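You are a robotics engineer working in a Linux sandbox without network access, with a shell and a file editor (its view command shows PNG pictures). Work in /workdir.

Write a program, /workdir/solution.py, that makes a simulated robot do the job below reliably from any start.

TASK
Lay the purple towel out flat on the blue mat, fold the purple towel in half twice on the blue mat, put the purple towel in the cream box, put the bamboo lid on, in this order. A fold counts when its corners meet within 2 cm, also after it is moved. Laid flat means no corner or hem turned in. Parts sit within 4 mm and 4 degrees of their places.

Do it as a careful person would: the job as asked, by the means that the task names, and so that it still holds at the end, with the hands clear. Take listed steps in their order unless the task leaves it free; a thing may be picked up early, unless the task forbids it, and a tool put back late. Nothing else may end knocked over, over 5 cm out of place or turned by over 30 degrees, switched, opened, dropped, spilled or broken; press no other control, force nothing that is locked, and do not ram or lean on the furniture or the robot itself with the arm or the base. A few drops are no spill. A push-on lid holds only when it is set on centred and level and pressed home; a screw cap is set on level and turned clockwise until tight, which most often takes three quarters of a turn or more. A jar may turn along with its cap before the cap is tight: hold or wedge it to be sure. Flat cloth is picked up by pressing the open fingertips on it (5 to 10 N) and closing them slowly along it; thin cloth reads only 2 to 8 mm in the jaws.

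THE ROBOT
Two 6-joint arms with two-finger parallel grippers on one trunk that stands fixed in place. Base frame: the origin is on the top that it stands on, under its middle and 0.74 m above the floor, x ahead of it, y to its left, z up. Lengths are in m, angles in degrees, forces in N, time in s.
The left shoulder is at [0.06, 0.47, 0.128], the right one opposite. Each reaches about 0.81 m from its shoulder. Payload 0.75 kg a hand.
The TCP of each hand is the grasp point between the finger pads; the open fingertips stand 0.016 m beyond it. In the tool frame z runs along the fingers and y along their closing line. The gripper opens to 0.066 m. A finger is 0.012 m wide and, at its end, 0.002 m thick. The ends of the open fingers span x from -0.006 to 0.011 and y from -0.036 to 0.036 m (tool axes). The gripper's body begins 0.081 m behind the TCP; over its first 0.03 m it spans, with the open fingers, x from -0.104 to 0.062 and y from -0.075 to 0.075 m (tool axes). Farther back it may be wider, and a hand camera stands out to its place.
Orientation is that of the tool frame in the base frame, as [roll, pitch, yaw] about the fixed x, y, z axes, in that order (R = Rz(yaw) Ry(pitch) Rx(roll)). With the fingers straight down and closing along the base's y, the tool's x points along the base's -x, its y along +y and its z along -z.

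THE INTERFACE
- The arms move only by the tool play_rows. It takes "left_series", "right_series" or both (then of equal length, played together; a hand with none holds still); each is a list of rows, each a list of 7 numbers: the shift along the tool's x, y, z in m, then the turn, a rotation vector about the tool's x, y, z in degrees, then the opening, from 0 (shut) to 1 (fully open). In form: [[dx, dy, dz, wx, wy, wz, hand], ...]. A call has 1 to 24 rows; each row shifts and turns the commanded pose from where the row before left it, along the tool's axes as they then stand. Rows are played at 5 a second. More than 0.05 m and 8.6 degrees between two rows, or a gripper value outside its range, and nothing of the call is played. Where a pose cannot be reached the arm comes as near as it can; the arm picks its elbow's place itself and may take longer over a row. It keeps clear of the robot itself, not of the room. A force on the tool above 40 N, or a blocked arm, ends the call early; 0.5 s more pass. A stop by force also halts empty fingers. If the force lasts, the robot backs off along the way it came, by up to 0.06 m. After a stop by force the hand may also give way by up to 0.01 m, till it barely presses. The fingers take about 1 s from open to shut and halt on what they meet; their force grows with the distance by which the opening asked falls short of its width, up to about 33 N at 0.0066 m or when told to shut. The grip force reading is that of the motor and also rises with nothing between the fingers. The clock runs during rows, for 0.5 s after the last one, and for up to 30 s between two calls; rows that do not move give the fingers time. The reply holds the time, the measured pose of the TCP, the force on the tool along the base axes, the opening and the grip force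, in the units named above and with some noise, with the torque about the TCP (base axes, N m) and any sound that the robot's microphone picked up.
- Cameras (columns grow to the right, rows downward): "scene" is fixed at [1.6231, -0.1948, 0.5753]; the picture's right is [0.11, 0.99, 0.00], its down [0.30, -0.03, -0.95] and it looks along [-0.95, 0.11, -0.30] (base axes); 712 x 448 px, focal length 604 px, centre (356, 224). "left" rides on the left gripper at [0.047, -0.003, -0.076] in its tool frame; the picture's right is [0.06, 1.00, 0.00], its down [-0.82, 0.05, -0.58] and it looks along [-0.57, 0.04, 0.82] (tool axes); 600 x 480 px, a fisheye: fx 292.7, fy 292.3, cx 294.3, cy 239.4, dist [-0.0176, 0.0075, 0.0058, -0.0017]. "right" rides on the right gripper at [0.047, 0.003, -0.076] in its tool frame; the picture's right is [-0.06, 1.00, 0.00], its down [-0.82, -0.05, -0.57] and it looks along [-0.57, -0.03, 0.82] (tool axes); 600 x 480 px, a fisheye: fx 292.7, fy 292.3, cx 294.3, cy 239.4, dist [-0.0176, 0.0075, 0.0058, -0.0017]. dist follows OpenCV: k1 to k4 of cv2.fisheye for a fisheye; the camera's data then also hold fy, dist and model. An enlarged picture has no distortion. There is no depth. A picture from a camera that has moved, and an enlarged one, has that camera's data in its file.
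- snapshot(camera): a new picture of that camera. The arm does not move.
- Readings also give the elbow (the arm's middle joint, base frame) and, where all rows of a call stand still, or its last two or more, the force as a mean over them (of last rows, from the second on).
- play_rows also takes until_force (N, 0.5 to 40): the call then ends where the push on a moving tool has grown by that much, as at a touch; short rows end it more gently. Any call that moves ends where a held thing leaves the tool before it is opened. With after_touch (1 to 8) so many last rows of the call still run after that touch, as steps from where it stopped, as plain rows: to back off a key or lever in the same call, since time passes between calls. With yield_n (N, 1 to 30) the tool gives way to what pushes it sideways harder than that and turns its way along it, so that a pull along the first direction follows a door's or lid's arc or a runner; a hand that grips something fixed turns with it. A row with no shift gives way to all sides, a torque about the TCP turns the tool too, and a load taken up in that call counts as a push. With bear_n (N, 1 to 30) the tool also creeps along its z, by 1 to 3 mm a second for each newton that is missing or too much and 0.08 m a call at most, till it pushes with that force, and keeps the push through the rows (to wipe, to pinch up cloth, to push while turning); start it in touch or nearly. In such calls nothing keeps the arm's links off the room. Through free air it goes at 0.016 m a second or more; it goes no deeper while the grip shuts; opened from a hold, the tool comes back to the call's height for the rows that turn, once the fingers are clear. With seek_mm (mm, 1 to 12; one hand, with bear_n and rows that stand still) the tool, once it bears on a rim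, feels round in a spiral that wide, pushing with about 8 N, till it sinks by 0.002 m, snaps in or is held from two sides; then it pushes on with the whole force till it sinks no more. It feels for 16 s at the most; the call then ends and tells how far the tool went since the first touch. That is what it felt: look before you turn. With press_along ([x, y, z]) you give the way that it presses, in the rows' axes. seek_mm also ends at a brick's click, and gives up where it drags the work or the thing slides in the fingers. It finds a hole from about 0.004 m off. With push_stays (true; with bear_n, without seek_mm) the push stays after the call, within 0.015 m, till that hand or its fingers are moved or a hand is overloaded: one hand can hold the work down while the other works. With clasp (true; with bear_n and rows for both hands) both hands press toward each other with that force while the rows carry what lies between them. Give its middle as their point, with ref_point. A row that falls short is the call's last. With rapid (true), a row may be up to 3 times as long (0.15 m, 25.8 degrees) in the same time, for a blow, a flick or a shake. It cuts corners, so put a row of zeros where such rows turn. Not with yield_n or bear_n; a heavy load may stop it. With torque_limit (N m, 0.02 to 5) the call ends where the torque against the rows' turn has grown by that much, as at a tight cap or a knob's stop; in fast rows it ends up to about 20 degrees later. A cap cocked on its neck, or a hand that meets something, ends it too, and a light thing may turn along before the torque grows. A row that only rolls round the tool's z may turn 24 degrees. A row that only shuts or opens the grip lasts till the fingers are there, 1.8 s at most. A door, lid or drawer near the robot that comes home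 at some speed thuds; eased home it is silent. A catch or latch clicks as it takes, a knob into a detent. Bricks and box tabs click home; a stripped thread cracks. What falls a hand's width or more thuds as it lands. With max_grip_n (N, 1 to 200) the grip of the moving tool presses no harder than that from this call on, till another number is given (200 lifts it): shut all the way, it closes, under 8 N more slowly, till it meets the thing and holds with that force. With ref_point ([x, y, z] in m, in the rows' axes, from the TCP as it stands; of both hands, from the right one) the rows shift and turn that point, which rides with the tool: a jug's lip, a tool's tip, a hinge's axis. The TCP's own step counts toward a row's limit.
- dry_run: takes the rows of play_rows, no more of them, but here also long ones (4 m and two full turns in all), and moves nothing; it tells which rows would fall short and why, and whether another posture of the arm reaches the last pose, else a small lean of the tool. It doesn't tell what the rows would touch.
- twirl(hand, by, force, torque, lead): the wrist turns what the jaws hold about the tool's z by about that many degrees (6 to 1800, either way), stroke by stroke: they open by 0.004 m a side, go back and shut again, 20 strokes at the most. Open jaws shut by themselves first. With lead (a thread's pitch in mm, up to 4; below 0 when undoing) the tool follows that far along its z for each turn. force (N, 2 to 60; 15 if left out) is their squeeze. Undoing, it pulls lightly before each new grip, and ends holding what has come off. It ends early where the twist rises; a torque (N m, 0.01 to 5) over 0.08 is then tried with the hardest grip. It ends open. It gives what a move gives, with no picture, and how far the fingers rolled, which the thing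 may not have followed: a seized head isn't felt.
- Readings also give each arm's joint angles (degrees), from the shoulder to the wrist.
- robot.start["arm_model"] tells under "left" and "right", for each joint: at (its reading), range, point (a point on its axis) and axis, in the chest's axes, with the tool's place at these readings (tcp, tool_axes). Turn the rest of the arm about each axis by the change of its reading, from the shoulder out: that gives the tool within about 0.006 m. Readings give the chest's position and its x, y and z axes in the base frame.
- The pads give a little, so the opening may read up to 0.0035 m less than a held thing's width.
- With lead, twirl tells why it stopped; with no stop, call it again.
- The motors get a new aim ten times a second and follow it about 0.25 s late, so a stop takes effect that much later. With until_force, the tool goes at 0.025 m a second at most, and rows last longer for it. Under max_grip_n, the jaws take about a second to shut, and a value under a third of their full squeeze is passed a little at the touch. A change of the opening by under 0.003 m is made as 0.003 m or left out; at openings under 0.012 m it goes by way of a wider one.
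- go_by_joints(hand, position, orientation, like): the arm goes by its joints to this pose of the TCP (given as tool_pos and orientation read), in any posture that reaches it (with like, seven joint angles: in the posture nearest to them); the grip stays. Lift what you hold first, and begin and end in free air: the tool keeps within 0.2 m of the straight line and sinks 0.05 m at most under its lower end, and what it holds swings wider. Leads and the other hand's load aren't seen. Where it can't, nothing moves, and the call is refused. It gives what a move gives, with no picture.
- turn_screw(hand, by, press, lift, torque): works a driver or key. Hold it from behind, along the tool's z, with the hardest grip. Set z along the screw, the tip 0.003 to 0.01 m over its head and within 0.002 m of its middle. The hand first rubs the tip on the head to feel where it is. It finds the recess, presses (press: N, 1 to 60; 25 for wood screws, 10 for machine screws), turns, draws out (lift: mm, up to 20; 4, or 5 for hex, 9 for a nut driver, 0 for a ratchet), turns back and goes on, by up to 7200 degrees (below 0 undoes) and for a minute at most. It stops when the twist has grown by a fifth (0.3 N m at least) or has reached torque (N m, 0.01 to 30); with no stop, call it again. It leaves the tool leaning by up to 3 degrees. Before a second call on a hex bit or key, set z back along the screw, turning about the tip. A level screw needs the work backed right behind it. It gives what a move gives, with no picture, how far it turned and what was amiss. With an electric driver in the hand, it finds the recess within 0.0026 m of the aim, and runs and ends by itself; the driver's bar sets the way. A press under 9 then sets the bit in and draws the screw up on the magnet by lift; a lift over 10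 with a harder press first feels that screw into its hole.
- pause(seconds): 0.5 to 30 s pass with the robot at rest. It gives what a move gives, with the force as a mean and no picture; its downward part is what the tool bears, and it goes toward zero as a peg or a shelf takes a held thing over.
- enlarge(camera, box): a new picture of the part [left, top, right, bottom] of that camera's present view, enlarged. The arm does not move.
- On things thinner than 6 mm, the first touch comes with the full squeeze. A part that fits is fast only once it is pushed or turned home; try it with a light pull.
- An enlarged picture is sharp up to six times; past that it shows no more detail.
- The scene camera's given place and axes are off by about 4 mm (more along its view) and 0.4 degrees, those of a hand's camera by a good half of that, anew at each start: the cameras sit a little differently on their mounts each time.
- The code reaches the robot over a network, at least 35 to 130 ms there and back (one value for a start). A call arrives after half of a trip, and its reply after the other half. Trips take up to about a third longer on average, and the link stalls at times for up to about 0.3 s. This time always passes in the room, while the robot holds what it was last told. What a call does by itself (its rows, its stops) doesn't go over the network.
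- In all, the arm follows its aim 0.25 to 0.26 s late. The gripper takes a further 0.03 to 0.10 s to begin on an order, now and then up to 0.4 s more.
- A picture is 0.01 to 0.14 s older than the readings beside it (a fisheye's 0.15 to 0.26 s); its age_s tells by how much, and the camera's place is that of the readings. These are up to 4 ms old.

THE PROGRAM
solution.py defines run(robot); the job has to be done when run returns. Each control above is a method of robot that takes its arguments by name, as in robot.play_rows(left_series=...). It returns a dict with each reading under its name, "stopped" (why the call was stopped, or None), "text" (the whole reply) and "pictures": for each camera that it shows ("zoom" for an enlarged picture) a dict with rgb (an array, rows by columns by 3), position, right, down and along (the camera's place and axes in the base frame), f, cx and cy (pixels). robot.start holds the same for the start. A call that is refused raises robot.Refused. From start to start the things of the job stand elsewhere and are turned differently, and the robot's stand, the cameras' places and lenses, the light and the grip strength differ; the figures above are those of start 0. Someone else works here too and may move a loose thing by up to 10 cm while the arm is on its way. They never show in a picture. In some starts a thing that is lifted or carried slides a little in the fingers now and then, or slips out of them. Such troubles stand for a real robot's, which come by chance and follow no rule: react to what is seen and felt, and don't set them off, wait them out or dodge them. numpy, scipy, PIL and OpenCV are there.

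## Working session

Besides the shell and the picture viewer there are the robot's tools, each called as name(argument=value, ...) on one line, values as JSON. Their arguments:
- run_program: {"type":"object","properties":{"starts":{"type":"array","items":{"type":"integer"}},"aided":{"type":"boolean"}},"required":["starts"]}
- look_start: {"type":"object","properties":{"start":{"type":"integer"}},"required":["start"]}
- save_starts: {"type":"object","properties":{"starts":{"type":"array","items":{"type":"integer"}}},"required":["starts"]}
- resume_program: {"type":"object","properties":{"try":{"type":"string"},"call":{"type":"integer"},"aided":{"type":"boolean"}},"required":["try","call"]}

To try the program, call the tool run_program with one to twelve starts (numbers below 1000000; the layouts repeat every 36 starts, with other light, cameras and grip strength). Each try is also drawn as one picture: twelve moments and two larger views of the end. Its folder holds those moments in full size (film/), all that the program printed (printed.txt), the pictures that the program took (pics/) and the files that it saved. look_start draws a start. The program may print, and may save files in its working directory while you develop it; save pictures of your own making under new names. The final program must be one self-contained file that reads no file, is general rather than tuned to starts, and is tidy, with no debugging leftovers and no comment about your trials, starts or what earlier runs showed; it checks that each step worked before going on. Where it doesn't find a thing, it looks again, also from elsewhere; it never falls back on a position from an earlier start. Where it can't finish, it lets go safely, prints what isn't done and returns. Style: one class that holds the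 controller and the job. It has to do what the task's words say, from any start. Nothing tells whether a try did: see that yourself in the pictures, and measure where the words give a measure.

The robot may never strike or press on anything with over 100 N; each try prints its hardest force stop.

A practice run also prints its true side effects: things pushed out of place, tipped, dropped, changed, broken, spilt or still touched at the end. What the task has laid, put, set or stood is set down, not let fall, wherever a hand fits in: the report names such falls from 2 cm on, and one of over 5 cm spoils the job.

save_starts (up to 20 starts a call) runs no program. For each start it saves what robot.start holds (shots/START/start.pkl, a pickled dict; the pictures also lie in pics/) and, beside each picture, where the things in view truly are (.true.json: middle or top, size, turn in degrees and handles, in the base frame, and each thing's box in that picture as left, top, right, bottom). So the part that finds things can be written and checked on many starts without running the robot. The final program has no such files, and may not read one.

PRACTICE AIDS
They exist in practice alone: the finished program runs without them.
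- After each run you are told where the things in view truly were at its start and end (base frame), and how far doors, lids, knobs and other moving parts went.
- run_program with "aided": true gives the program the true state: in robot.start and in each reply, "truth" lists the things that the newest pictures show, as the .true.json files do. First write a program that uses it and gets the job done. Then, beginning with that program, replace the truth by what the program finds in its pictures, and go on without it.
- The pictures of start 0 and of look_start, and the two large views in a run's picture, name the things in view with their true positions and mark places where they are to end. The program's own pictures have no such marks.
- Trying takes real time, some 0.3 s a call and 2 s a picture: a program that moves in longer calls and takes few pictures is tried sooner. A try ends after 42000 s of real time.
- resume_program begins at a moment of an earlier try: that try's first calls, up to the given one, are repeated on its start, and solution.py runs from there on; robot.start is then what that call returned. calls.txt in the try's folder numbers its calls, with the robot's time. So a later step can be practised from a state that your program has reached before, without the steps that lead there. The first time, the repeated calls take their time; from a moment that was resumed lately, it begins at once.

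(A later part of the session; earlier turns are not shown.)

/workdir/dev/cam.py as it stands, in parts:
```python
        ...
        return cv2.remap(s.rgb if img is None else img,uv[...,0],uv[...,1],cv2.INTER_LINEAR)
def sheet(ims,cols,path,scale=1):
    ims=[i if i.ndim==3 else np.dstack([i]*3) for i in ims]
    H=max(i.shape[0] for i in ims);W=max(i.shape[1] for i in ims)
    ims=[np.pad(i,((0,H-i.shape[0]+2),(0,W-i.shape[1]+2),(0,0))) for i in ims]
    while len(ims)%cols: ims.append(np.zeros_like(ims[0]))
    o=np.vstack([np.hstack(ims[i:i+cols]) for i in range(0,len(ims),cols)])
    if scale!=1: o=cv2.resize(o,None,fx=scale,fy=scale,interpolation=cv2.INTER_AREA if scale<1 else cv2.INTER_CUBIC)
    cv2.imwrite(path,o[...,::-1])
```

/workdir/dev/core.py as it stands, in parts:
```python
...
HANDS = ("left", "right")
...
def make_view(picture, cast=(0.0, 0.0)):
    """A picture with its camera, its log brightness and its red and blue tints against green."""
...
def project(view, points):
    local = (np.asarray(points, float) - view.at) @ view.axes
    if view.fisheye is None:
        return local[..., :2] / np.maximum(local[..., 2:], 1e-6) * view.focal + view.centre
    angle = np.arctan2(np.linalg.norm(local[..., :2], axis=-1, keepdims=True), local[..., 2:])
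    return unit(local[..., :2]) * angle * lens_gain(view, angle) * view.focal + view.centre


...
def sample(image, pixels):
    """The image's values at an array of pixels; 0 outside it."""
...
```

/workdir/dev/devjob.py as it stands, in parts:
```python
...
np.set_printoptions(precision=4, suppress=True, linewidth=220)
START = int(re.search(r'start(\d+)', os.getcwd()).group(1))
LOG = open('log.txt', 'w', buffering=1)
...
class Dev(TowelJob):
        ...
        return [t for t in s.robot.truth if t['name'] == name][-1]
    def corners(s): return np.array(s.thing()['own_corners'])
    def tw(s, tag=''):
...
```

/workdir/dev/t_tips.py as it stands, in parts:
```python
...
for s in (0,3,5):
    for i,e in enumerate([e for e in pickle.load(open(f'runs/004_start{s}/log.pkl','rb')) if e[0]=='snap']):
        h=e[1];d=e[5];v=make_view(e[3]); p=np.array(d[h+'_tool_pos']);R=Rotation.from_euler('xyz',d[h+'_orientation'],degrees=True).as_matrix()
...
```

run_program(starts=[0,1,2,3,4,5,6,9], aided=true)

```text
start 0: the program ran to its end; ended at 49 s after 31 calls; force stops 0; side effects: tw towel is still touched; picture: runs/005_start0/film.png
truly, at the start (base frame, m): purple towel middle [0.295, 0.421, 0.021], its own corners [[0.276, 0.344, 0.003], [0.411, 0.413, 0.01], [0.218, 0.506, 0.003], [0.295, 0.324, 0.047]], 31% lying open; blue mat top [0.335, 0.105, 0.0], turned 90.0 degrees; cream box top [0.322, -0.229, 0.005], turned 95.0 degrees; cream box middle [0.322, -0.229, 0.028], turned 95.0 degrees; bamboo lid middle [0.288, -0.491, 0.017], turned 91.0 degrees; mirror pan middle [0.269, 0.3, -0.172], turned 90.0 degrees
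truly, at the end (base frame, m): purple towel middle [0.387, 0.161, 0.013], its own corners [[0.299, 0.048, 0.006], [0.422, 0.409, 0.03], [0.221, 0.25, 0.008], [0.413, -0.013, 0.025]], 50% lying open; blue mat top [0.335, 0.105, 0.0], turned 90.0 degrees; cream box top [0.322, -0.229, 0.005], turned 95.0 degrees; cream box middle [0.322, -0.229, 0.028], turned 95.0 degrees; bamboo lid middle [0.288, -0.491, 0.017], turned 91.0 degrees; mirror pan middle [0.269, 0.3, -0.172], turned 90.0 degrees; lamp cover board middle [0.195, 0.3, -0.187], turned 90.0 degrees; battery cell middle [0.31, 0.263, -0.324], turned 90.0 degrees; grille thumb nut middle [0.31, 0.395, -0.35], turned 90.0 degrees; grille thumb nut middle [0.31, 0.335, -0.35], turned 90.0 degrees; battery cell middle [0.31, 0.207, -0.324], turned 90.0 degrees; speed knob middle [0.24, 0.38, -0.349], turned 90.0 degrees; wrist rest lid middle [0.24, 0.25, -0.337], turned 90.0 degrees; tube lamp body middle [0.195, -0.005, -0.144], turned 90.0 degrees

start 1: the program ran to its end; ended at 48 s after 31 calls; force stops 0; side effects: tw towel is still touched; picture: runs/005_start1/film.png
truly, at the start (base frame, m): purple towel middle [0.345, 0.524, 0.027], its own corners [[0.34, 0.441, 0.003], [0.449, 0.548, 0.009], [0.229, 0.587, 0.003], [0.374, 0.431, 0.04]], 23% lying open; blue mat top [0.335, 0.155, 0.0], turned 90.0 degrees; cream box top [0.334, -0.176, 0.005], turned 92.0 degrees; cream box middle [0.334, -0.176, 0.028], turned 92.0 degrees; bamboo lid middle [0.326, -0.416, 0.017], turned 94.0 degrees
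truly, at the end (base frame, m): purple towel middle [0.372, 0.182, 0.015], its own corners [[0.38, 0.049, 0.003], [0.417, 0.423, 0.045], [0.202, 0.291, 0.003], [0.425, 0.033, 0.027]], 49% lying open; blue mat top [0.335, 0.155, 0.0], turned 90.0 degrees; cream box top [0.334, -0.176, 0.005], turned 92.0 degrees; cream box middle [0.334, -0.176, 0.028], turned 92.0 degrees; bamboo lid middle [0.326, -0.416, 0.017], turned 94.0 degrees; battery cell middle [0.31, 0.313, -0.324], turned 90.0 degrees; grille thumb nut middle [0.31, 0.385, -0.35], turned 90.0 degrees; grille thumb nut middle [0.31, 0.445, -0.35], turned 90.0 degrees; battery cell middle [0.31, 0.257, -0.324], turned 90.0 degrees; wrist rest lid middle [0.24, 0.3, -0.337], turned 90.0 degrees; speed knob middle [0.24, 0.43, -0.349], turned 90.0 degrees

start 2: the program ran to its end; ended at 43 s after 31 calls; force stops 0; side effects: none; picture: runs/005_start2/film.png
truly, at the start (base frame, m): purple towel middle [0.395, 0.521, 0.026], its own corners [[0.398, 0.44, 0.003], [0.497, 0.55, 0.01], [0.282, 0.564, 0.003], [0.427, 0.432, 0.045]], 23% lying open; blue mat top [0.385, 0.155, 0.0], turned 90.0 degrees; cream box top [0.372, -0.181, 0.005], turned 96.0 degrees; cream box middle [0.372, -0.181, 0.028], turned 96.0 degrees; bamboo lid middle [0.326, -0.444, 0.017], turned 93.0 degrees
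truly, at the end (base frame, m): purple towel middle [0.332, 0.02, 0.018], its own corners [[0.34, -0.065, 0.015], [0.33, 0.036, 0.003], [0.312, 0.096, 0.003], [0.419, -0.04, 0.034]], 27% lying open; blue mat top [0.385, 0.155, 0.0], turned 90.0 degrees; cream box top [0.372, -0.181, 0.005], turned 96.0 degrees; cream box middle [0.372, -0.181, 0.028], turned 96.0 degrees; bamboo lid middle [0.326, -0.444, 0.017], turned 93.0 degrees; lamp cover board middle [0.245, 0.35, -0.187], turned 90.0 degrees; battery cell middle [0.36, 0.313, -0.324], turned 90.0 degrees; grille thumb nut middle [0.36, 0.385, -0.35], turned 90.0 degrees; battery cell middle [0.36, 0.257, -0.324], turned 90.0 degrees; grille thumb nut middle [0.36, 0.445, -0.35], turned 90.0 degrees; wrist rest lid middle [0.29, 0.3, -0.337], turned 90.0 degrees; speed knob middle [0.29, 0.43, -0.349], turned 90.0 degrees; grille parts board middle [0.245, 0.35, -0.352], turned 90.0 degrees

start 3: the program ran to its end; ended at 45 s after 31 calls; force stops 2, the hardest at 41 N; side effects: tw towel is still touched; picture: runs/005_start3/film.png
truly, at the start (base frame, m): purple towel middle [0.368, 0.422, 0.026], its own corners [[0.36, 0.341, 0.003], [0.477, 0.429, 0.01], [0.269, 0.491, 0.003], [0.375, 0.32, 0.039]], 24% lying open; blue mat top [0.335, 0.055, 0.0], turned 90.0 degrees; cream box top [0.308, -0.28, 0.005], turned 98.0 degrees; cream box middle [0.308, -0.28, 0.028], turned 98.0 degrees; bamboo lid middle [0.312, -0.527, 0.017], turned 97.0 degrees; lamp cover board middle [0.195, 0.25, -0.187], turned 90.0 degrees
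truly, at the end (base frame, m): purple towel middle [0.197, 0.234, 0.053], its own corners [[0.331, 0.169, 0.003], [0.194, 0.366, 0.208], [0.252, 0.395, 0.003], [0.204, 0.037, 0.004]], 33% lying open; blue mat top [0.335, 0.055, 0.0], turned 90.0 degrees; cream box top [0.308, -0.28, 0.005], turned 98.0 degrees; cream box middle [0.308, -0.28, 0.028], turned 98.0 degrees; bamboo lid middle [0.312, -0.527, 0.017], turned 97.0 degrees; lamp cover board middle [0.195, 0.25, -0.187], turned 90.0 degrees

start 4: the program ran to its end; ended at 49 s after 31 calls; force stops 0; side effects: tw towel is still touched; picture: runs/005_start4/film.png
truly, at the start (base frame, m): purple towel middle [0.405, 0.376, 0.025], its own corners [[0.391, 0.301, 0.003], [0.506, 0.389, 0.012], [0.3, 0.451, 0.003], [0.422, 0.284, 0.046]], 21% lying open; blue mat top [0.385, 0.055, 0.0], turned 90.0 degrees; cream box top [0.357, -0.284, 0.005], turned 78.0 degrees; cream box middle [0.357, -0.284, 0.028], turned 78.0 degrees; bamboo lid middle [0.386, -0.536, 0.017], turned 90.0 degrees; tube lamp body middle [0.245, -0.055, -0.144], turned 90.0 degrees; plug-in lamp tube middle [0.293, -0.3, -0.177], turned 90.0 degrees
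truly, at the end (base frame, m): purple towel middle [0.373, 0.179, 0.011], its own corners [[0.304, 0.062, 0.005], [0.417, 0.421, 0.025], [0.261, 0.323, 0.003], [0.433, -0.011, 0.011]], 50% lying open; blue mat top [0.385, 0.055, 0.0], turned 90.0 degrees; cream box middle [0.357, -0.284, 0.028], turned 78.0 degrees; bamboo lid middle [0.386, -0.536, 0.017], turned 90.0 degrees; mirror pan middle [0.319, 0.25, -0.172], turned 90.0 degrees; lamp cover board middle [0.245, 0.25, -0.187], turned 90.0 degrees; grille thumb nut middle [0.36, 0.345, -0.35], turned 90.0 degrees; grille thumb nut middle [0.36, 0.285, -0.35], turned 90.0 degrees; battery cell middle [0.36, 0.213, -0.324], turned 90.0 degrees; speed knob middle [0.29, 0.33, -0.349], turned 90.0 degrees; yellow prep kit middle [0.3, 0.485, -0.354], turned 90.0 degrees; tube lamp body middle [0.245, -0.055, -0.144], turned 90.0 degrees; wrist rest lid middle [0.29, 0.2, -0.337], turned 90.0 degrees; battery cell middle [0.36, 0.157, -0.324], turned 90.0 degrees

start 5: the program ran to its end; ended at 39 s after 31 calls; force stops 0; side effects: tw towel is still touched; picture: runs/005_start5/film.png
truly, at the start (base frame, m): purple towel middle [0.365, 0.474, 0.026], its own corners [[0.365, 0.393, 0.003], [0.466, 0.501, 0.009], [0.253, 0.519, 0.003], [0.394, 0.383, 0.04]], 23% lying open; blue mat top [0.335, 0.105, 0.0], turned 90.0 degrees; cream box top [0.285, -0.24, 0.005], turned 84.0 degrees; cream box middle [0.285, -0.24, 0.028], turned 84.0 degrees; bamboo lid middle [0.327, -0.482, 0.017], turned 97.0 degrees
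truly, at the end (base frame, m): purple towel middle [0.373, 0.157, 0.009], its own corners [[0.346, 0.08, 0.007], [0.415, 0.404, 0.029], [0.196, 0.276, 0.007], [0.343, -0.082, 0.003]], 66% lying open; blue mat top [0.335, 0.105, 0.0], turned 90.0 degrees; cream box top [0.285, -0.24, 0.005], turned 84.0 degrees; cream box middle [0.285, -0.24, 0.028], turned 84.0 degrees; bamboo lid middle [0.327, -0.482, 0.017], turned 97.0 degrees

start 6: the program ran to its end; ended at 44 s after 31 calls; force stops 0; side effects: tw towel is still touched; picture: runs/005_start6/film.png
truly, at the start (base frame, m): purple towel middle [0.332, 0.392, 0.022], its own corners [[0.313, 0.317, 0.003], [0.448, 0.384, 0.009], [0.253, 0.474, 0.003], [0.347, 0.303, 0.047]], 31% lying open; blue mat top [0.385, 0.055, 0.0], turned 90.0 degrees; cream box top [0.319, -0.274, 0.005], turned 109.0 degrees; cream box middle [0.319, -0.274, 0.028], turned 109.0 degrees; bamboo lid middle [0.366, -0.528, 0.017], turned 89.0 degrees
truly, at the end (base frame, m): purple towel middle [0.382, 0.17, 0.011], its own corners [[0.333, 0.038, 0.003], [0.419, 0.41, 0.027], [0.308, 0.313, 0.003], [0.443, -0.021, 0.003]], 49% lying open; blue mat top [0.385, 0.055, 0.0], turned 90.0 degrees; cream box top [0.319, -0.274, 0.005], turned 109.0 degrees; cream box middle [0.319, -0.274, 0.028], turned 109.0 degrees; bamboo lid middle [0.366, -0.528, 0.017], turned 89.0 degrees; grille thumb nut middle [0.36, 0.345, -0.35], turned 90.0 degrees; grille thumb nut middle [0.36, 0.285, -0.35], turned 90.0 degrees; battery cell middle [0.36, 0.213, -0.324], turned 90.0 degrees; speed knob middle [0.29, 0.33, -0.349], turned 90.0 degrees; yellow prep kit middle [0.3, 0.485, -0.354], turned 90.0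 degrees; wrist rest lid middle [0.29, 0.2, -0.337], turned 90.0 degrees; battery cell middle [0.36, 0.157, -0.324], turned 90.0 degrees

start 9: the program ran to its end; ended at 43 s after 31 calls; force stops 0; side effects: tw towel is still touched; picture: runs/005_start9/film.png
truly, at the start (base frame, m): purple towel middle [0.408, 0.499, 0.025], its own corners [[0.399, 0.425, 0.002], [0.513, 0.526, 0.011], [0.298, 0.574, 0.003], [0.434, 0.416, 0.045]], 23% lying open; blue mat top [0.385, 0.155, 0.0], turned 90.0 degrees; cream box top [0.367, -0.194, 0.005], turned 93.0 degrees; cream box middle [0.367, -0.194, 0.028], turned 93.0 degrees; bamboo lid middle [0.324, -0.425, 0.017], turned 90.0 degrees
truly, at the end (base frame, m): purple towel middle [0.369, 0.22, 0.01], its own corners [[0.368, 0.086, 0.003], [0.419, 0.424, 0.056], [0.187, 0.32, 0.003], [0.407, -0.003, 0.009]], 61% lying open; blue mat top [0.385, 0.155, 0.0], turned 90.0 degrees; cream box top [0.367, -0.194, 0.005], turned 93.0 degrees; cream box middle [0.367, -0.194, 0.028], turned 93.0 degrees; bamboo lid middle [0.324, -0.425, 0.017], turned 90.0 degrees; battery cell middle [0.36, 0.313, -0.324], turned 90.0 degrees; grille thumb nut middle [0.36, 0.385, -0.35], turned 90.0 degrees; grille thumb nut middle [0.36, 0.445, -0.35], turned 90.0 degrees; battery cell middle [0.36, 0.257, -0.324], turned 90.0 degrees; wrist rest lid middle [0.29, 0.3, -0.337], turned 90.0 degrees; speed knob middle [0.29, 0.43, -0.349], turned 90.0 degrees; grille parts board middle [0.245, 0.35, -0.352], turned 90.0 degrees
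```

```bash
cd /workdir; cat > dev/tools.py <<'EOF'
exec(open('/workdir/dev/core.py').read())
exec('def sheet'+open('/workdir/dev/cam.py').read().split('def sheet')[1])
import pickle,glob,os,re,sys,time
np.set_printoptions(precision=4,suppress=True,linewidth=200)
def runs(n): return sorted(glob.glob(f'/workdir/runs/{int(n):03d}_*'),key=lambda s:int(re.search(r'start(\d+)',s).group(1)))
def load(d): return pickle.load(open(d+'/log.pkl','rb'))
def toview(e):
    pic=dict(rgb=e['rgb'],position=e['at'],right=e['axes'][:,0],down=e['axes'][:,1],along=e['axes'][:,2],f=e['focal'][0],fy=e['focal'][1],cx=e['centre'][0],cy=e['centre'][1])
    if e['fisheye'] is not None: pic.update(model='fisheye',dist=e['fisheye'])
    return make_view(pic,e['cast'])
def label(im,t):
    im=np.ascontiguousarray(im); cv2.putText(im,str(t),(4,16),0,.55,(0,0,0),3); cv2.putText(im,str(t),(4,16),0,.55,(255,255,0),1); return im
def topv(v,x0=.08,x1=.6,y0=-.2,y1=.62,res=.0015,z=.003,img=None):
    X,Y=np.meshgrid(np.arange(x0,x1,res),np.arange(y0,y1,res),indexing='ij')
    return sample(v.rgb if img is None else img,project(v,np.stack([X,Y,0*X+z],-1))).astype(np.uint8)
def crop(v,c=(.33,.2,.15),half=.36,size=(400,300)):
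    q=project(v,np.array(c)); s=half*v.focal[0]/np.linalg.norm(v.at-c)
    k=size[0]/(2*s); M=np.array([[k,0,size[0]/2-k*q[0]],[0,k,size[1]/2-k*q[1]]])
    return cv2.warpAffine(v.rgb,M,size,flags=cv2.INTER_CUBIC)
def tcorners(e):
    t=[t for t in (e['truth'] or []) if t['name']=='purple towel']
    return np.array(t[0]['own_corners']) if t else None
EOF
cat runs/005_start0/log.txt | cut -c1-250; grep -h -E "pressed|closed|stopped" runs/005_start{2,3,5,9}/log.txt | cut -c1-250; python3 -c "
exec(open('dev/tools.py').read())
ims=[]
for d in runs(5):
    V,_=load(d)
    if d[-1] in '39': continue
    for e in V:
        if e['name']=='scene': ims.append(label(crop(toview(e),size=(320,260)),d[-2:]))
    ims.append(cv2.resize(V[-1]['rgb'],(325,260),interpolation=cv2.INTER_AREA))
sheet(ims,5,'view/a.png')
"
```

```text
#1 look left 0 True [   0.89  461.   1115.  ] [0.  4.2 1.9] [ 2.3 -0.3  1.6] pose [ 0.347  0.238  0.217  1.304 -0.643  2.966]
#2 t3.9 w9 n12 |l [0.3368, 0.3187, 0.2829] [-178.0, -0.1, 178.5] F[5.5, -4.2, 4.9] o0.066 g0.1 |r [0.2777, -0.2052, 0.2336] [179.7, -0.2, -120.1] F[-4.1, -6.3, -4.9] o0.066 g0.1 
#3 look left 1 True [   0.91  540.   1349.  ] [-0.2  2.9  0.2] [2.2 0.2 1.8] pose [ 0.336  0.322  0.267  0.355 -0.318  0.241]
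#4 look right 2 True [   0.94  472.   1114.  ] [ 4.   0.3 -0.1] [-2.4 -2.   3.5] pose [ 0.282 -0.206  0.218 63.407  1.711 -2.418]
#5 t6.5 w5 n7 |l [0.381, 0.4155, 0.0701] [-177.6, 0.8, 174.2] F[1.1, -1.1, 2.2] o0.066 g0.1 
#6 look left 3 True [   0.9  389.  1115. ] [-1.4  1.6  2.9] [1.8 1.  0.8] pose [ 0.38   0.417  0.057 -5.01  -0.381 -0.639]
#7 t7.8 w6 n2 |l [0.3879, 0.4141, 0.0259] [-178.1, 1.5, 175.4] F[1.1, 2.2, 3.5] o0.066 g0.2 
#8 t9.1 w12 n3 |l [0.3898, 0.4131, 0.0178] [-177.9, 1.7, 175.4] F[-8.3, 2.9, 26.9] o0.0656 g0.0 
pressed [ 0.3886  0.4146  0.0047 -3.8418  0.5881 -0.3866] [0.3861 0.4147]
#9 t12.1 w21 n8 |l [0.3916, 0.4021, 0.0189] [-177.5, 2.5, 174.7] F[-1.7, 0.8, 5.3] o0.0252 g0.0 stopped in row 5 (left hand): the held thing left the tool; the commanded pose is now the 
closed [ 0.3906  0.4035  0.0058 -4.5729  1.326  -0.8677]
#10 t13.2 w7 n2 |l [0.3846, 0.4099, 0.0554] [-178.1, 0.2, 174.9] F[-1.2, -0.6, -5.2] o0.0042 g11.2 
#11 look left 4 True [  0.88 289.   758.  ] [-1.6  0.9  0.3] [2.  0.5 0.9] pose [ 0.383  0.411  0.04  -4.156 -0.493  0.039]
   TOWEL pinched [[0.276, 0.344, 0.003], [0.402, 0.409, 0.041], [0.218, 0.506, 0.003], [0.294, 0.324, 0.045]] open 0.31 top 0.088 {'centre': [0.296, 0.419, 0.024]}
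#12 t17.5 w36 n17 |l [0.3316, 0.0611, 0.4846] [-133.1, 25.4, -169.7] F[-5.1, 7.9, -12.0] o0.004 g11.5 
#13 scene 5
   TOWEL hang [[0.327, 0.031, 0.119], [0.357, 0.056, 0.48], [0.331, 0.046, 0.238], [0.271, 0.041, 0.016]] open 0.14 top 0.488 {'centre': [0.309, 0.038, 0.251]}
#14 t22.0 w31 n18 |l [0.3267, 0.4124, 0.0794] [-177.7, -1.5, -121.1] F[0.4, -0.2, 3.2] o0.0036 g9.9 
#15 look right 6 True [  0.93 372.   906.  ] [ 3.6 -0.2 -0.2] [-2.5 -2.   3.5] pose [ 0.283 -0.204  0.218 63.308  1.842 -2.404]
#16 scene 7
   TOWEL laid [[0.327, 0.158, 0.003], [0.336, 0.43, 0.064], [0.402, 0.263, 0.003], [0.255, 0.096, 0.003]] open 0.4 top 0.09 {'centre': [0.309, 0.239, 0.019]}
MARK tail 16
#17 t25.1 w20 n10 |r [0.2591, 0.111, 0.073] [177.2, 16.1, -115.0] F[-4.3, -16.6, -2.4] o0.066 g0.1 
#18 look right 8 True [   0.85  328.   1068.  ] [-0.5  1.4  0.7] [-1.6 -3.4  3.6] pose [ 0.26   0.116  0.058 69.569  6.607 14.573]
#19 t26.5 w15 n2 |r [0.2564, 0.1152, 0.0278] [176.3, 11.9, -115.1] F[-6.6, -16.7, -0.8] o0.066 g0.0 
#20 t27.9 w22 n3 |r [0.2632, 0.1195, 0.0233] [175.8, 13.4, -114.8] F[-3.3, -1.8, 8.1] o0.066 g0.2 
pressed [ 0.2638  0.1244  0.0084 69.7736  4.2927 12.5445] [0.2638 0.1194]
#21 t36.7 w102 n8 |r [0.2766, 0.1173, 0.0228] [176.0, 14.1, -115.5] F[4.5, 5.7, 9.9] o0.0108 g30.8 
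closed [ 0.2774  0.1223  0.008  69.1003  4.9014 13.1138]
#22 t37.7 w11 n2 |r [0.2569, 0.1102, 0.0323] [176.0, 10.8, -115.0] F[2.4, 5.3, -3.2] o0.01 g28.0 
#23 look right 9 True [   0.88  196.   1018.  ] [ 0.4  2.1 -3.5] [-1.6 -3.2  3.8] pose [ 0.258  0.115  0.013 69.487  3.347 10.008]
   TOWEL pinched [[0.325, 0.158, 0.007], [0.335, 0.431, 0.062], [0.402, 0.263, 0.003], [0.25, 0.093, 0.021]] open 0.37 top 0.088 {'centre': [0.304, 0.236, 0.021]}
#24 t40.7 w37 n10 |l [0.1751, 0.329, 0.2784] [179.6, -1.7, -91.1] F[0.2, -0.5, -3.6] o0.0036 g9.4 |r [0.173, -0.0525, 0.2951] [177.1, 2.8, -93.7] F[4.4, 13.6, 5.9] o0.01 g27.0 
#25 scene 10
   TOWEL diag [[0.166, -0.017, 0.138], [0.178, 0.352, 0.266], [0.132, 0.198, 0.066], [0.176, -0.074, 0.286]] open 0.18 top 0.308 {'centre': [0.172, 0.096, 0.232]}
#26 t43.5 w29 n10 |l [0.4173, 0.3836, 0.0433] [-179.3, -2.4, -91.2] F[-6.3, -1.8, 0.5] o0.0036 g9.7 |r [0.405, -0.0187, 0.0486] [177.9, 3.4, -93.9] F[-9.8, -9.8, -1.9] o0.01 g26.8 
#27 scene 11
   TOWEL diag laid [[0.296, 0.038, 0.006], [0.419, 0.403, 0.03], [0.227, 0.242, 0.008], [0.405, -0.039, 0.039]] open 0.43 top 0.061 {'centre': [0.381, 0.14, 0.021]}
MARK diag 27
#28 t45.3 w20 n2 |r [0.4106, -0.0213, 0.0485] [178.3, 3.4, -93.6] F[-1.2, -1.7, 0.8] o0.0332 g0.1 
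#29 t47.6 w16 n8 |r [0.3055, -0.0176, 0.2516] [177.3, 6.2, -114.1] F[-0.5, -2.2, -4.1] o0.0332 g0.1 
#30 t48.8 w10 n1 |r [0.3057, -0.0168, 0.2554] [177.4, 6.8, -114.6] F[8.7, 14.4, 6.8] o0.066 g0.2 
#31 look right 12 True [   0.87  485.   1306.  ] [ 0.6  0.6 -1.6] [-2.  -2.6  2.5] pose [ 0.307 -0.015  0.238 68.226  2.726  5.344]
   TOWEL end [[0.299, 0.048, 0.006], [0.422, 0.409, 0.03], [0.221, 0.25, 0.008], [0.413, -0.013, 0.025]] open 0.5 top 0.053 {'centre': [0.387, 0.161, 0.013]}
pressed [ 0.4774  0.5438  0.011  15.5075  1.5986  0.0666] [0.473  0.5432]
#9 t11.7 w41 n8 |l [0.4869, 0.5335, 0.0223] [179.9, 1.1, -166.1] F[1.1, 1.8, 4.2] o0.0161 g0.1 stopped in row 6 (left hand): the held thing left the tool; the commanded pose is now the 
closed [ 0.4857  0.5297  0.0128 14.7142  3.3167 -0.5104]
pressed [ 0.2873  0.1218  0.0162 85.5168  1.8257 16.2825] [0.283  0.1149]
closed [ 0.2861  0.1266  0.0165 86.068   2.1042 16.8584]
#24 t34.4 w31 n10 |l [0.22, 0.3527, 0.2361] [176.8, 0.6, -90.9] F[-1.0, -0.2, 0.1] o0.0 g25.6 |r [0.221, -0.0384, 0.2291] [177.3, -3.4, -91.6] F[1.3, 3.1, 1.8] o0.0091 g29.3 stopped in row 9 (left hand): the held thing left the tool; the commanded po
pressed [ 0.4572  0.4249  0.0061  3.4406  1.3529 -0.3989] [0.4521 0.4274]
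closed [ 0.4609  0.4165  0.0069  2.9306  2.5823 -0.9576]
pressed [ 0.2998  0.1634  0.0146 91.5476 -0.7281 28.377 ] [0.3036 0.154 ]
#21 t32.9 w23 n8 |r [0.3068, 0.1529, 0.0294] [174.0, 29.6, -96.2] F[-1.9, -3.9, 1.0] o0.0343 g0.2 stopped in row 4 (right hand): the held thing left the tool; the commanded pose is now the
closed [ 0.2986  0.1668  0.0168 91.505  -0.7893 28.6828]
#24 t37.0 w42 n10 |l [0.1905, 0.3109, 0.2599] [179.8, -5.9, -95.5] F[-0.3, -10.3, 2.5] o0.0037 g33.5 |r [0.1809, -0.0242, 0.2652] [174.2, 6.5, -92.7] F[-2.7, 2.7, -4.2] o0.0099 g29.8 stopped in row 10 (right hand): the force on the tool passed its li
#26 t38.7 w16 n11 |l [0.1915, 0.3382, 0.2288] [179.2, -6.9, -96.9] F[0.5, -9.2, -5.8] o0.0037 g33.1 |r [0.1848, -0.0005, 0.2265] [173.6, 5.8, -92.1] F[1.0, 13.2, -4.0] o0.0097 g29.7 stopped in row 5 (left hand): the force on the tool passed its limit
pressed [ 0.4447  0.4948  0.006  14.7066  1.4499 -0.0728] [0.4418 0.4945]
#9 t10.5 w21 n8 |l [0.4503, 0.4881, 0.0199] [179.5, 0.6, -163.6] F[2.2, 0.6, 5.5] o0.0252 g0.0 stopped in row 5 (left hand): the held thing left the tool; the commanded pose is now the 
closed [ 0.4499  0.4835  0.007  14.5175  2.8206 -0.9558]
pressed [ 0.2766  0.0815  0.0132 85.3392  0.7548  5.0936] [0.275  0.0809]
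closed [ 0.2636  0.0897  0.013  86.2816  0.9081  6.2354]
pressed [ 0.4889  0.5197  0.0034 14.398   0.19   -0.1458] [0.4888 0.5198]
closed [ 0.4895  0.5279  0.0032 14.9053  0.5962  0.2511]
pressed [ 0.2982  0.1487  0.0154 85.0468  2.7893 24.0637] [0.2942 0.1429]
closed [ 0.3012  0.1491  0.0151 84.8789  2.7117 24.5672]
```

View /workdir/view/a.png

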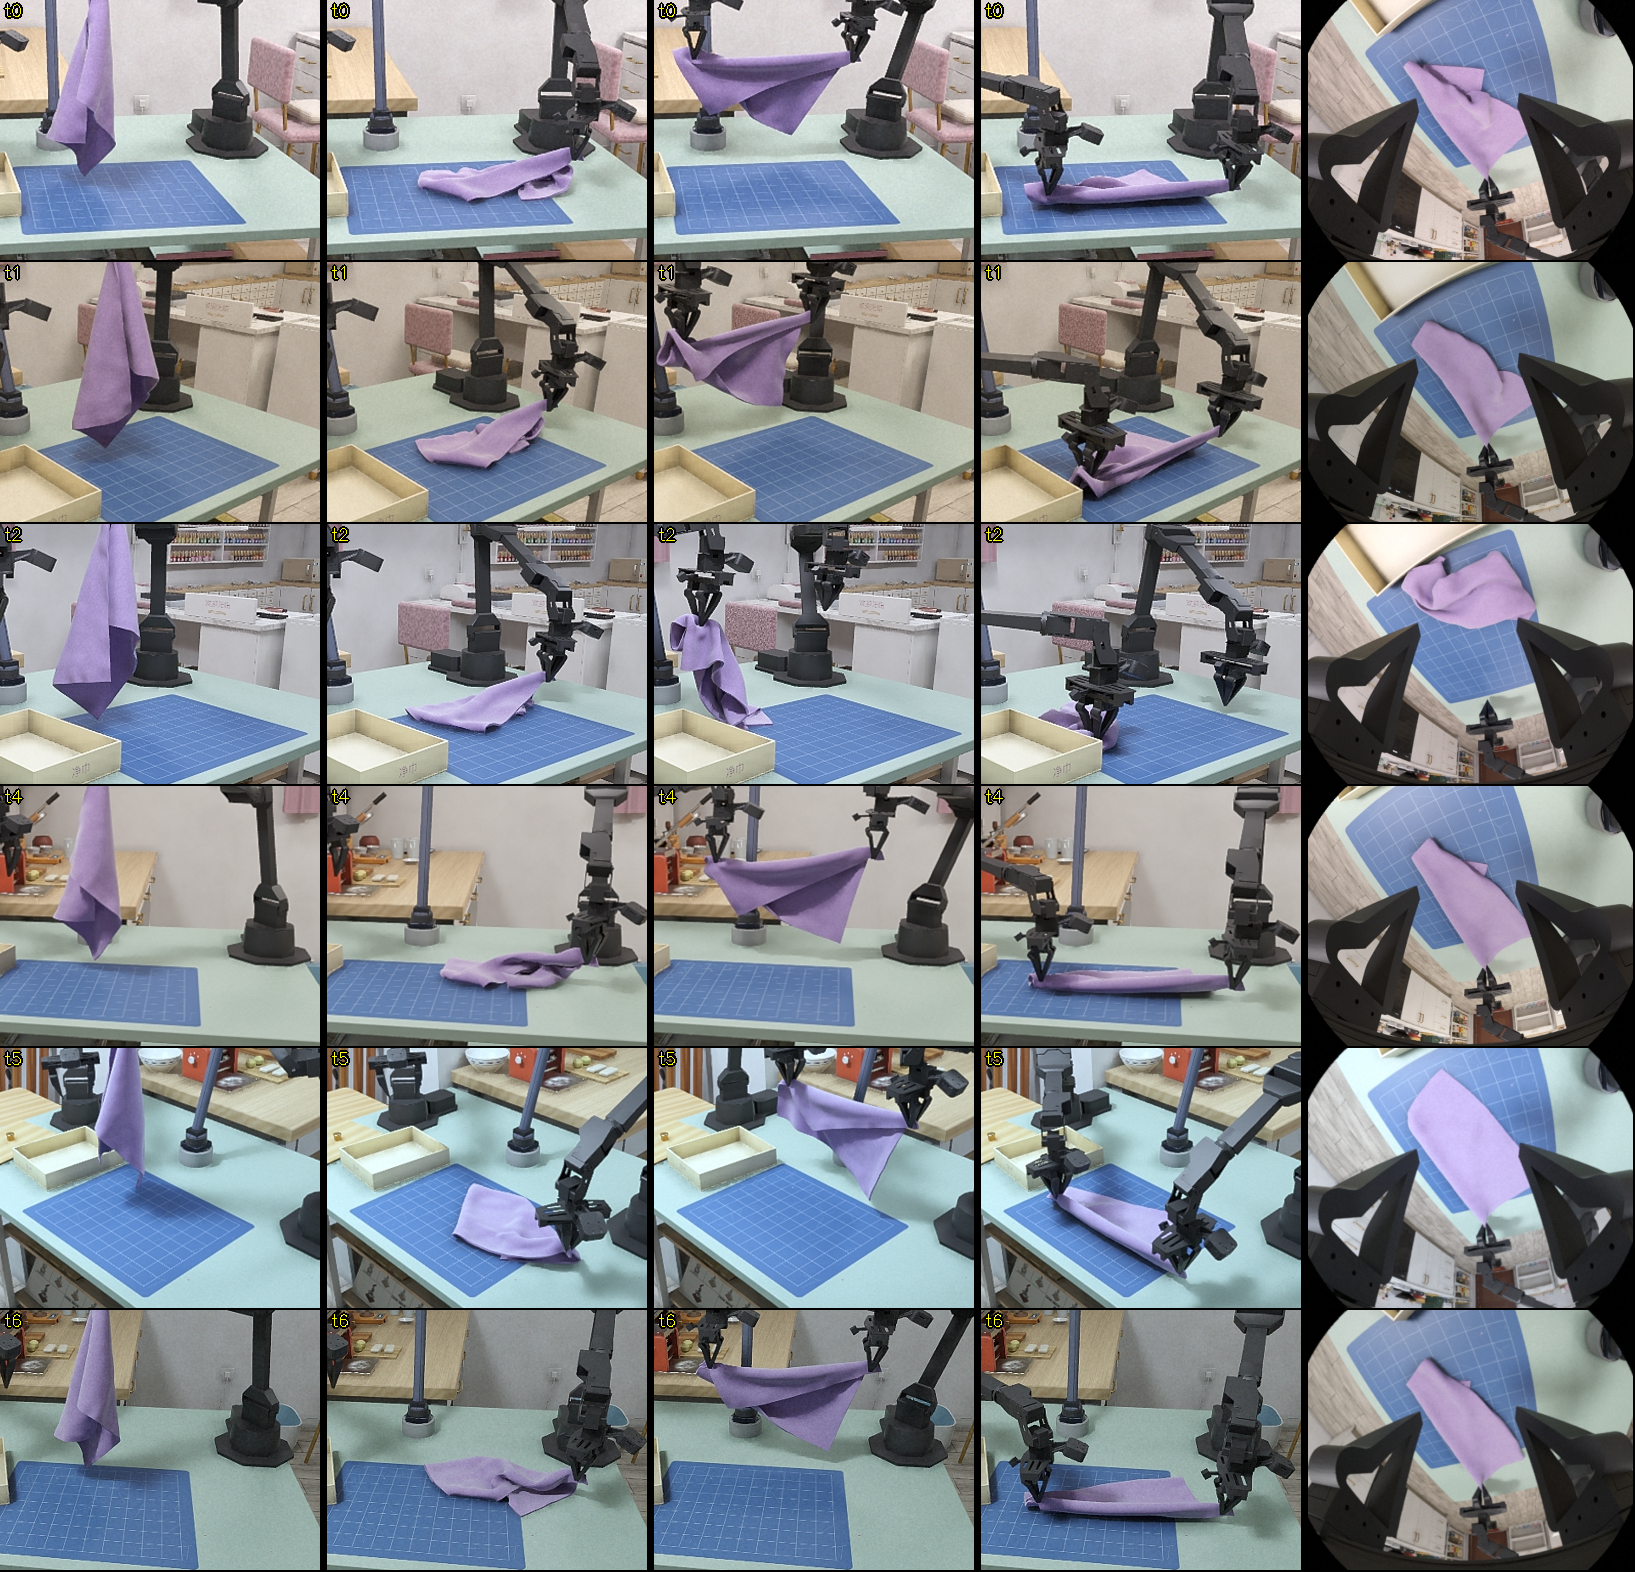

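```bash
cd /workdir; python3 -c "
exec(open('dev/tools.py').read())
ims=[]
for d in runs(5):
    V,_=load(d)
    if d[-1] in '23': continue
    for i in (3,4,6,8,9):
        e=V[i];v=toview(e);im=v.rgb.copy()
        c=tcorners(e)
        for k,q in enumerate(project(v,c)): cv2.putText(im,str(k),tuple(q.astype(int)+[3,-3]),0,.5,(255,0,0),1);cv2.circle(im,tuple(q.astype(int)),2,(255,0,0),-1)
        ims.append(label(im[20:280,130:470],d[-2:]+' %d'%i))
sheet(ims,5,'view/a.png')
"
```

```text
(no output)
```

View /workdir/view/a.png

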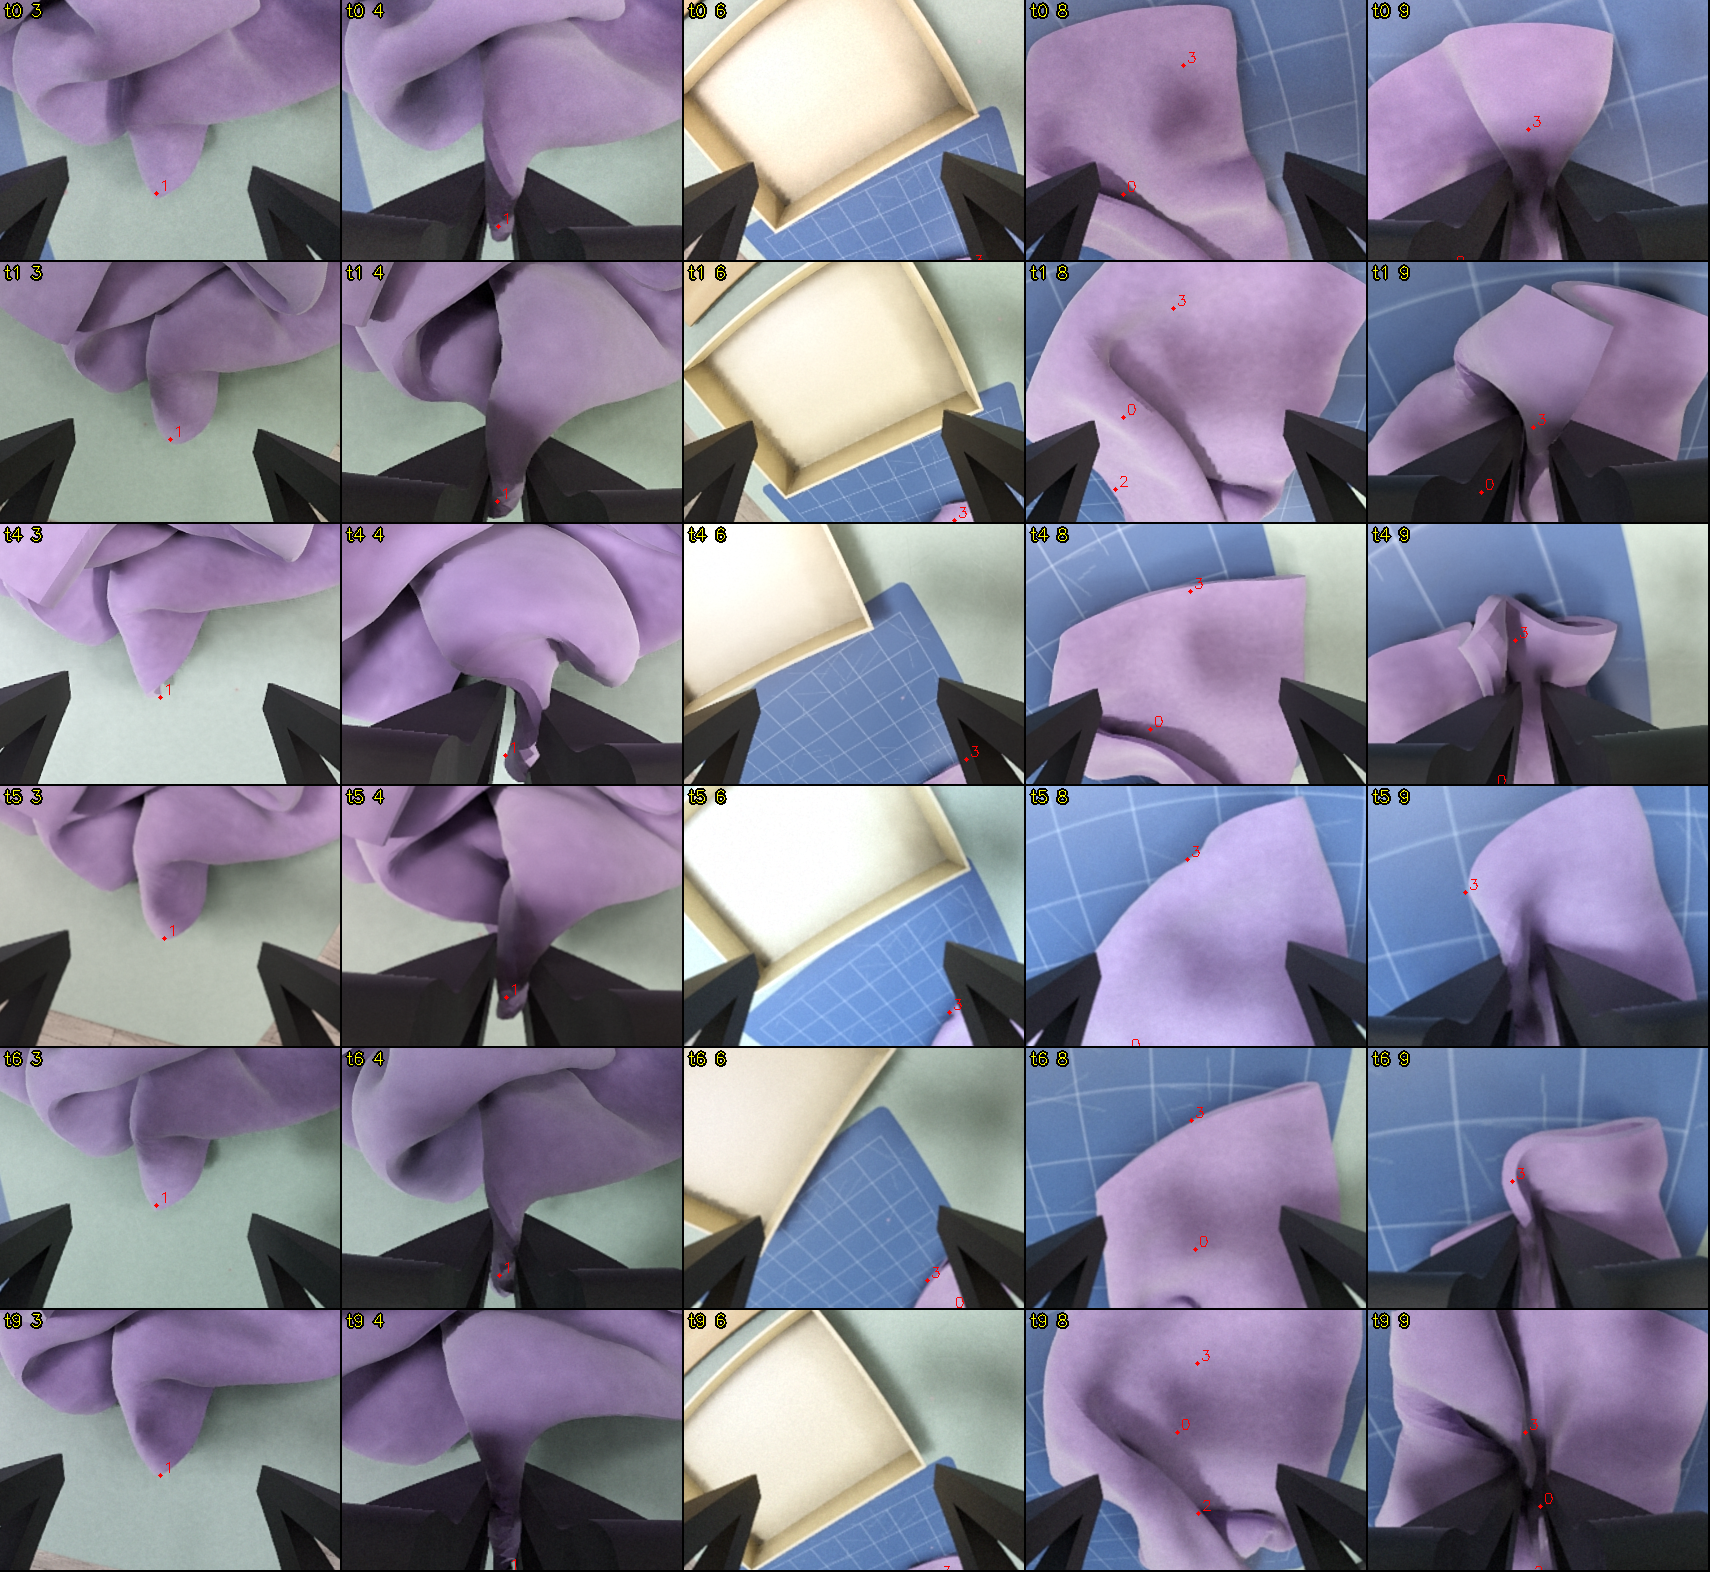

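```bash
cd /workdir; python3 -c "
exec(open('dev/tools.py').read())
for d in runs(5):
    V,C=load(d)
    for h in HANDS:
        print(d[-2:],h[0],' '.join(f\"{r[h+'_opening']*1000:.1f}/{r[h+'_finger_force']:.0f}\"+('*' if r['stopped'] else '') for n,k,r in C if n=='play_rows' and r[h+'_opening']<.06))
"; grep -h TOWEL runs/005_start*/log.txt | grep hang | cut -c1-130
```

```text
t0 l 25.2/0* 4.2/11 4.0/12 3.6/10 3.6/10 3.6/10 3.6/10 3.6/10 3.6/10 3.6/9 3.6/10 3.6/10 3.6/9 3.6/10
t0 r 10.8/31 10.0/28 10.0/27 10.0/27 33.2/0 33.2/0
t1 l 7.8/9 5.6/3 2.5/26 2.5/26 2.5/26 2.5/26 2.5/26 2.5/26 2.5/26 2.5/26 2.5/26 2.5/26 2.5/26 2.5/26
t1 r 7.8/24 7.3/24 7.0/22 6.4/21 33.6/0 33.6/0
t2 l 16.1/0* 3.9/7 3.6/6 3.4/5 3.4/5 3.4/5 3.4/6 3.4/5 3.4/6 0.0/26* 0.0/26 0.0/26 0.0/26 0.0/26
t2 r 9.6/31 9.4/31 9.1/29* 9.1/30 33.3/0 33.3/0
t3 l 6.6/24 4.2/33 3.9/33 3.7/33 3.7/33 3.7/33 3.7/33 3.7/33* 3.7/33 3.7/34* 3.7/33* 3.7/33 3.7/33 3.7/33
t3 r 34.3/0* 10.5/28 9.9/30* 9.7/30* 33.4/0 33.4/0
t4 l 3.2/33 3.0/32 2.9/33 2.6/34 2.6/33 2.6/33 2.6/33 2.6/33 2.6/33 2.6/33 2.6/33 2.6/33 2.6/33 2.6/33
t4 r 8.5/24 6.5/18 5.1/32 5.1/33 33.1/0 33.1/0
t5 l 25.2/0* 6.0/4 2.8/33 2.4/33 2.4/33 2.4/33 2.4/33 2.4/34 2.4/32 2.4/33 2.4/33 2.4/33 2.4/32 2.4/33
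t5 r 8.4/30 7.6/27 7.6/26 7.6/27 32.6/0 32.6/0
t6 l 32.5/0* 3.8/29 3.8/29 3.6/29 3.6/29 3.6/29 3.6/29 3.6/29 3.6/29 3.6/28 3.6/29 3.6/29 3.6/29 3.6/29
t6 r 6.3/20 5.9/19 5.5/19 5.5/19 32.5/0 32.5/0
t9 l 6.0/18 2.4/34 2.4/33 2.4/33 2.4/33 2.4/33 2.4/33 2.4/33 2.4/33 2.2/33 2.0/33 2.0/33 2.0/34 2.0/33
t9 r 6.8/27 6.4/27 6.2/25 6.2/26 33.2/0 33.2/0
   TOWEL hang [[0.327, 0.031, 0.119], [0.357, 0.056, 0.48], [0.331, 0.046, 0.238], [0.271, 0.041, 0.016]] open 0.14 top 0.488 {'ce
   TOWEL hang [[0.329, 0.104, 0.127], [0.347, 0.066, 0.488], [0.307, 0.095, 0.232], [0.268, 0.094, 0.021]] open 0.15 top 0.495 {'c
   TOWEL hang [[0.363, 0.013, 0.123], [0.344, 0.054, 0.482], [0.306, 0.025, 0.232], [0.281, 0.055, 0.014]] open 0.16 top 0.487 {'c
   TOWEL hang [[0.323, 0.053, 0.125], [0.36, 0.056, 0.478], [0.318, 0.045, 0.243], [0.313, 0.042, 0.032]] open 0.13 top 0.486 {'ce
   TOWEL hang [[0.29, 0.042, 0.133], [0.349, 0.05, 0.49], [0.27, -0.02, 0.27], [0.269, 0.039, 0.028]] open 0.13 top 0.496 {'centre
   TOWEL hang [[0.364, 0.014, 0.131], [0.342, 0.05, 0.489], [0.28, 0.035, 0.239], [0.266, 0.03, 0.026]] open 0.15 top 0.496 {'cent
   TOWEL hang [[0.289, 0.048, 0.135], [0.352, 0.056, 0.49], [0.311, 0.065, 0.249], [0.281, 0.025, 0.037]] open 0.13 top 0.501 {'ce
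   TOWEL hang [[0.305, 0.057, 0.137], [0.338, 0.063, 0.502], [0.286, 0.075, 0.248], [0.27, 0.024, 0.034]] open 0.13 top 0.504 {'ce
```

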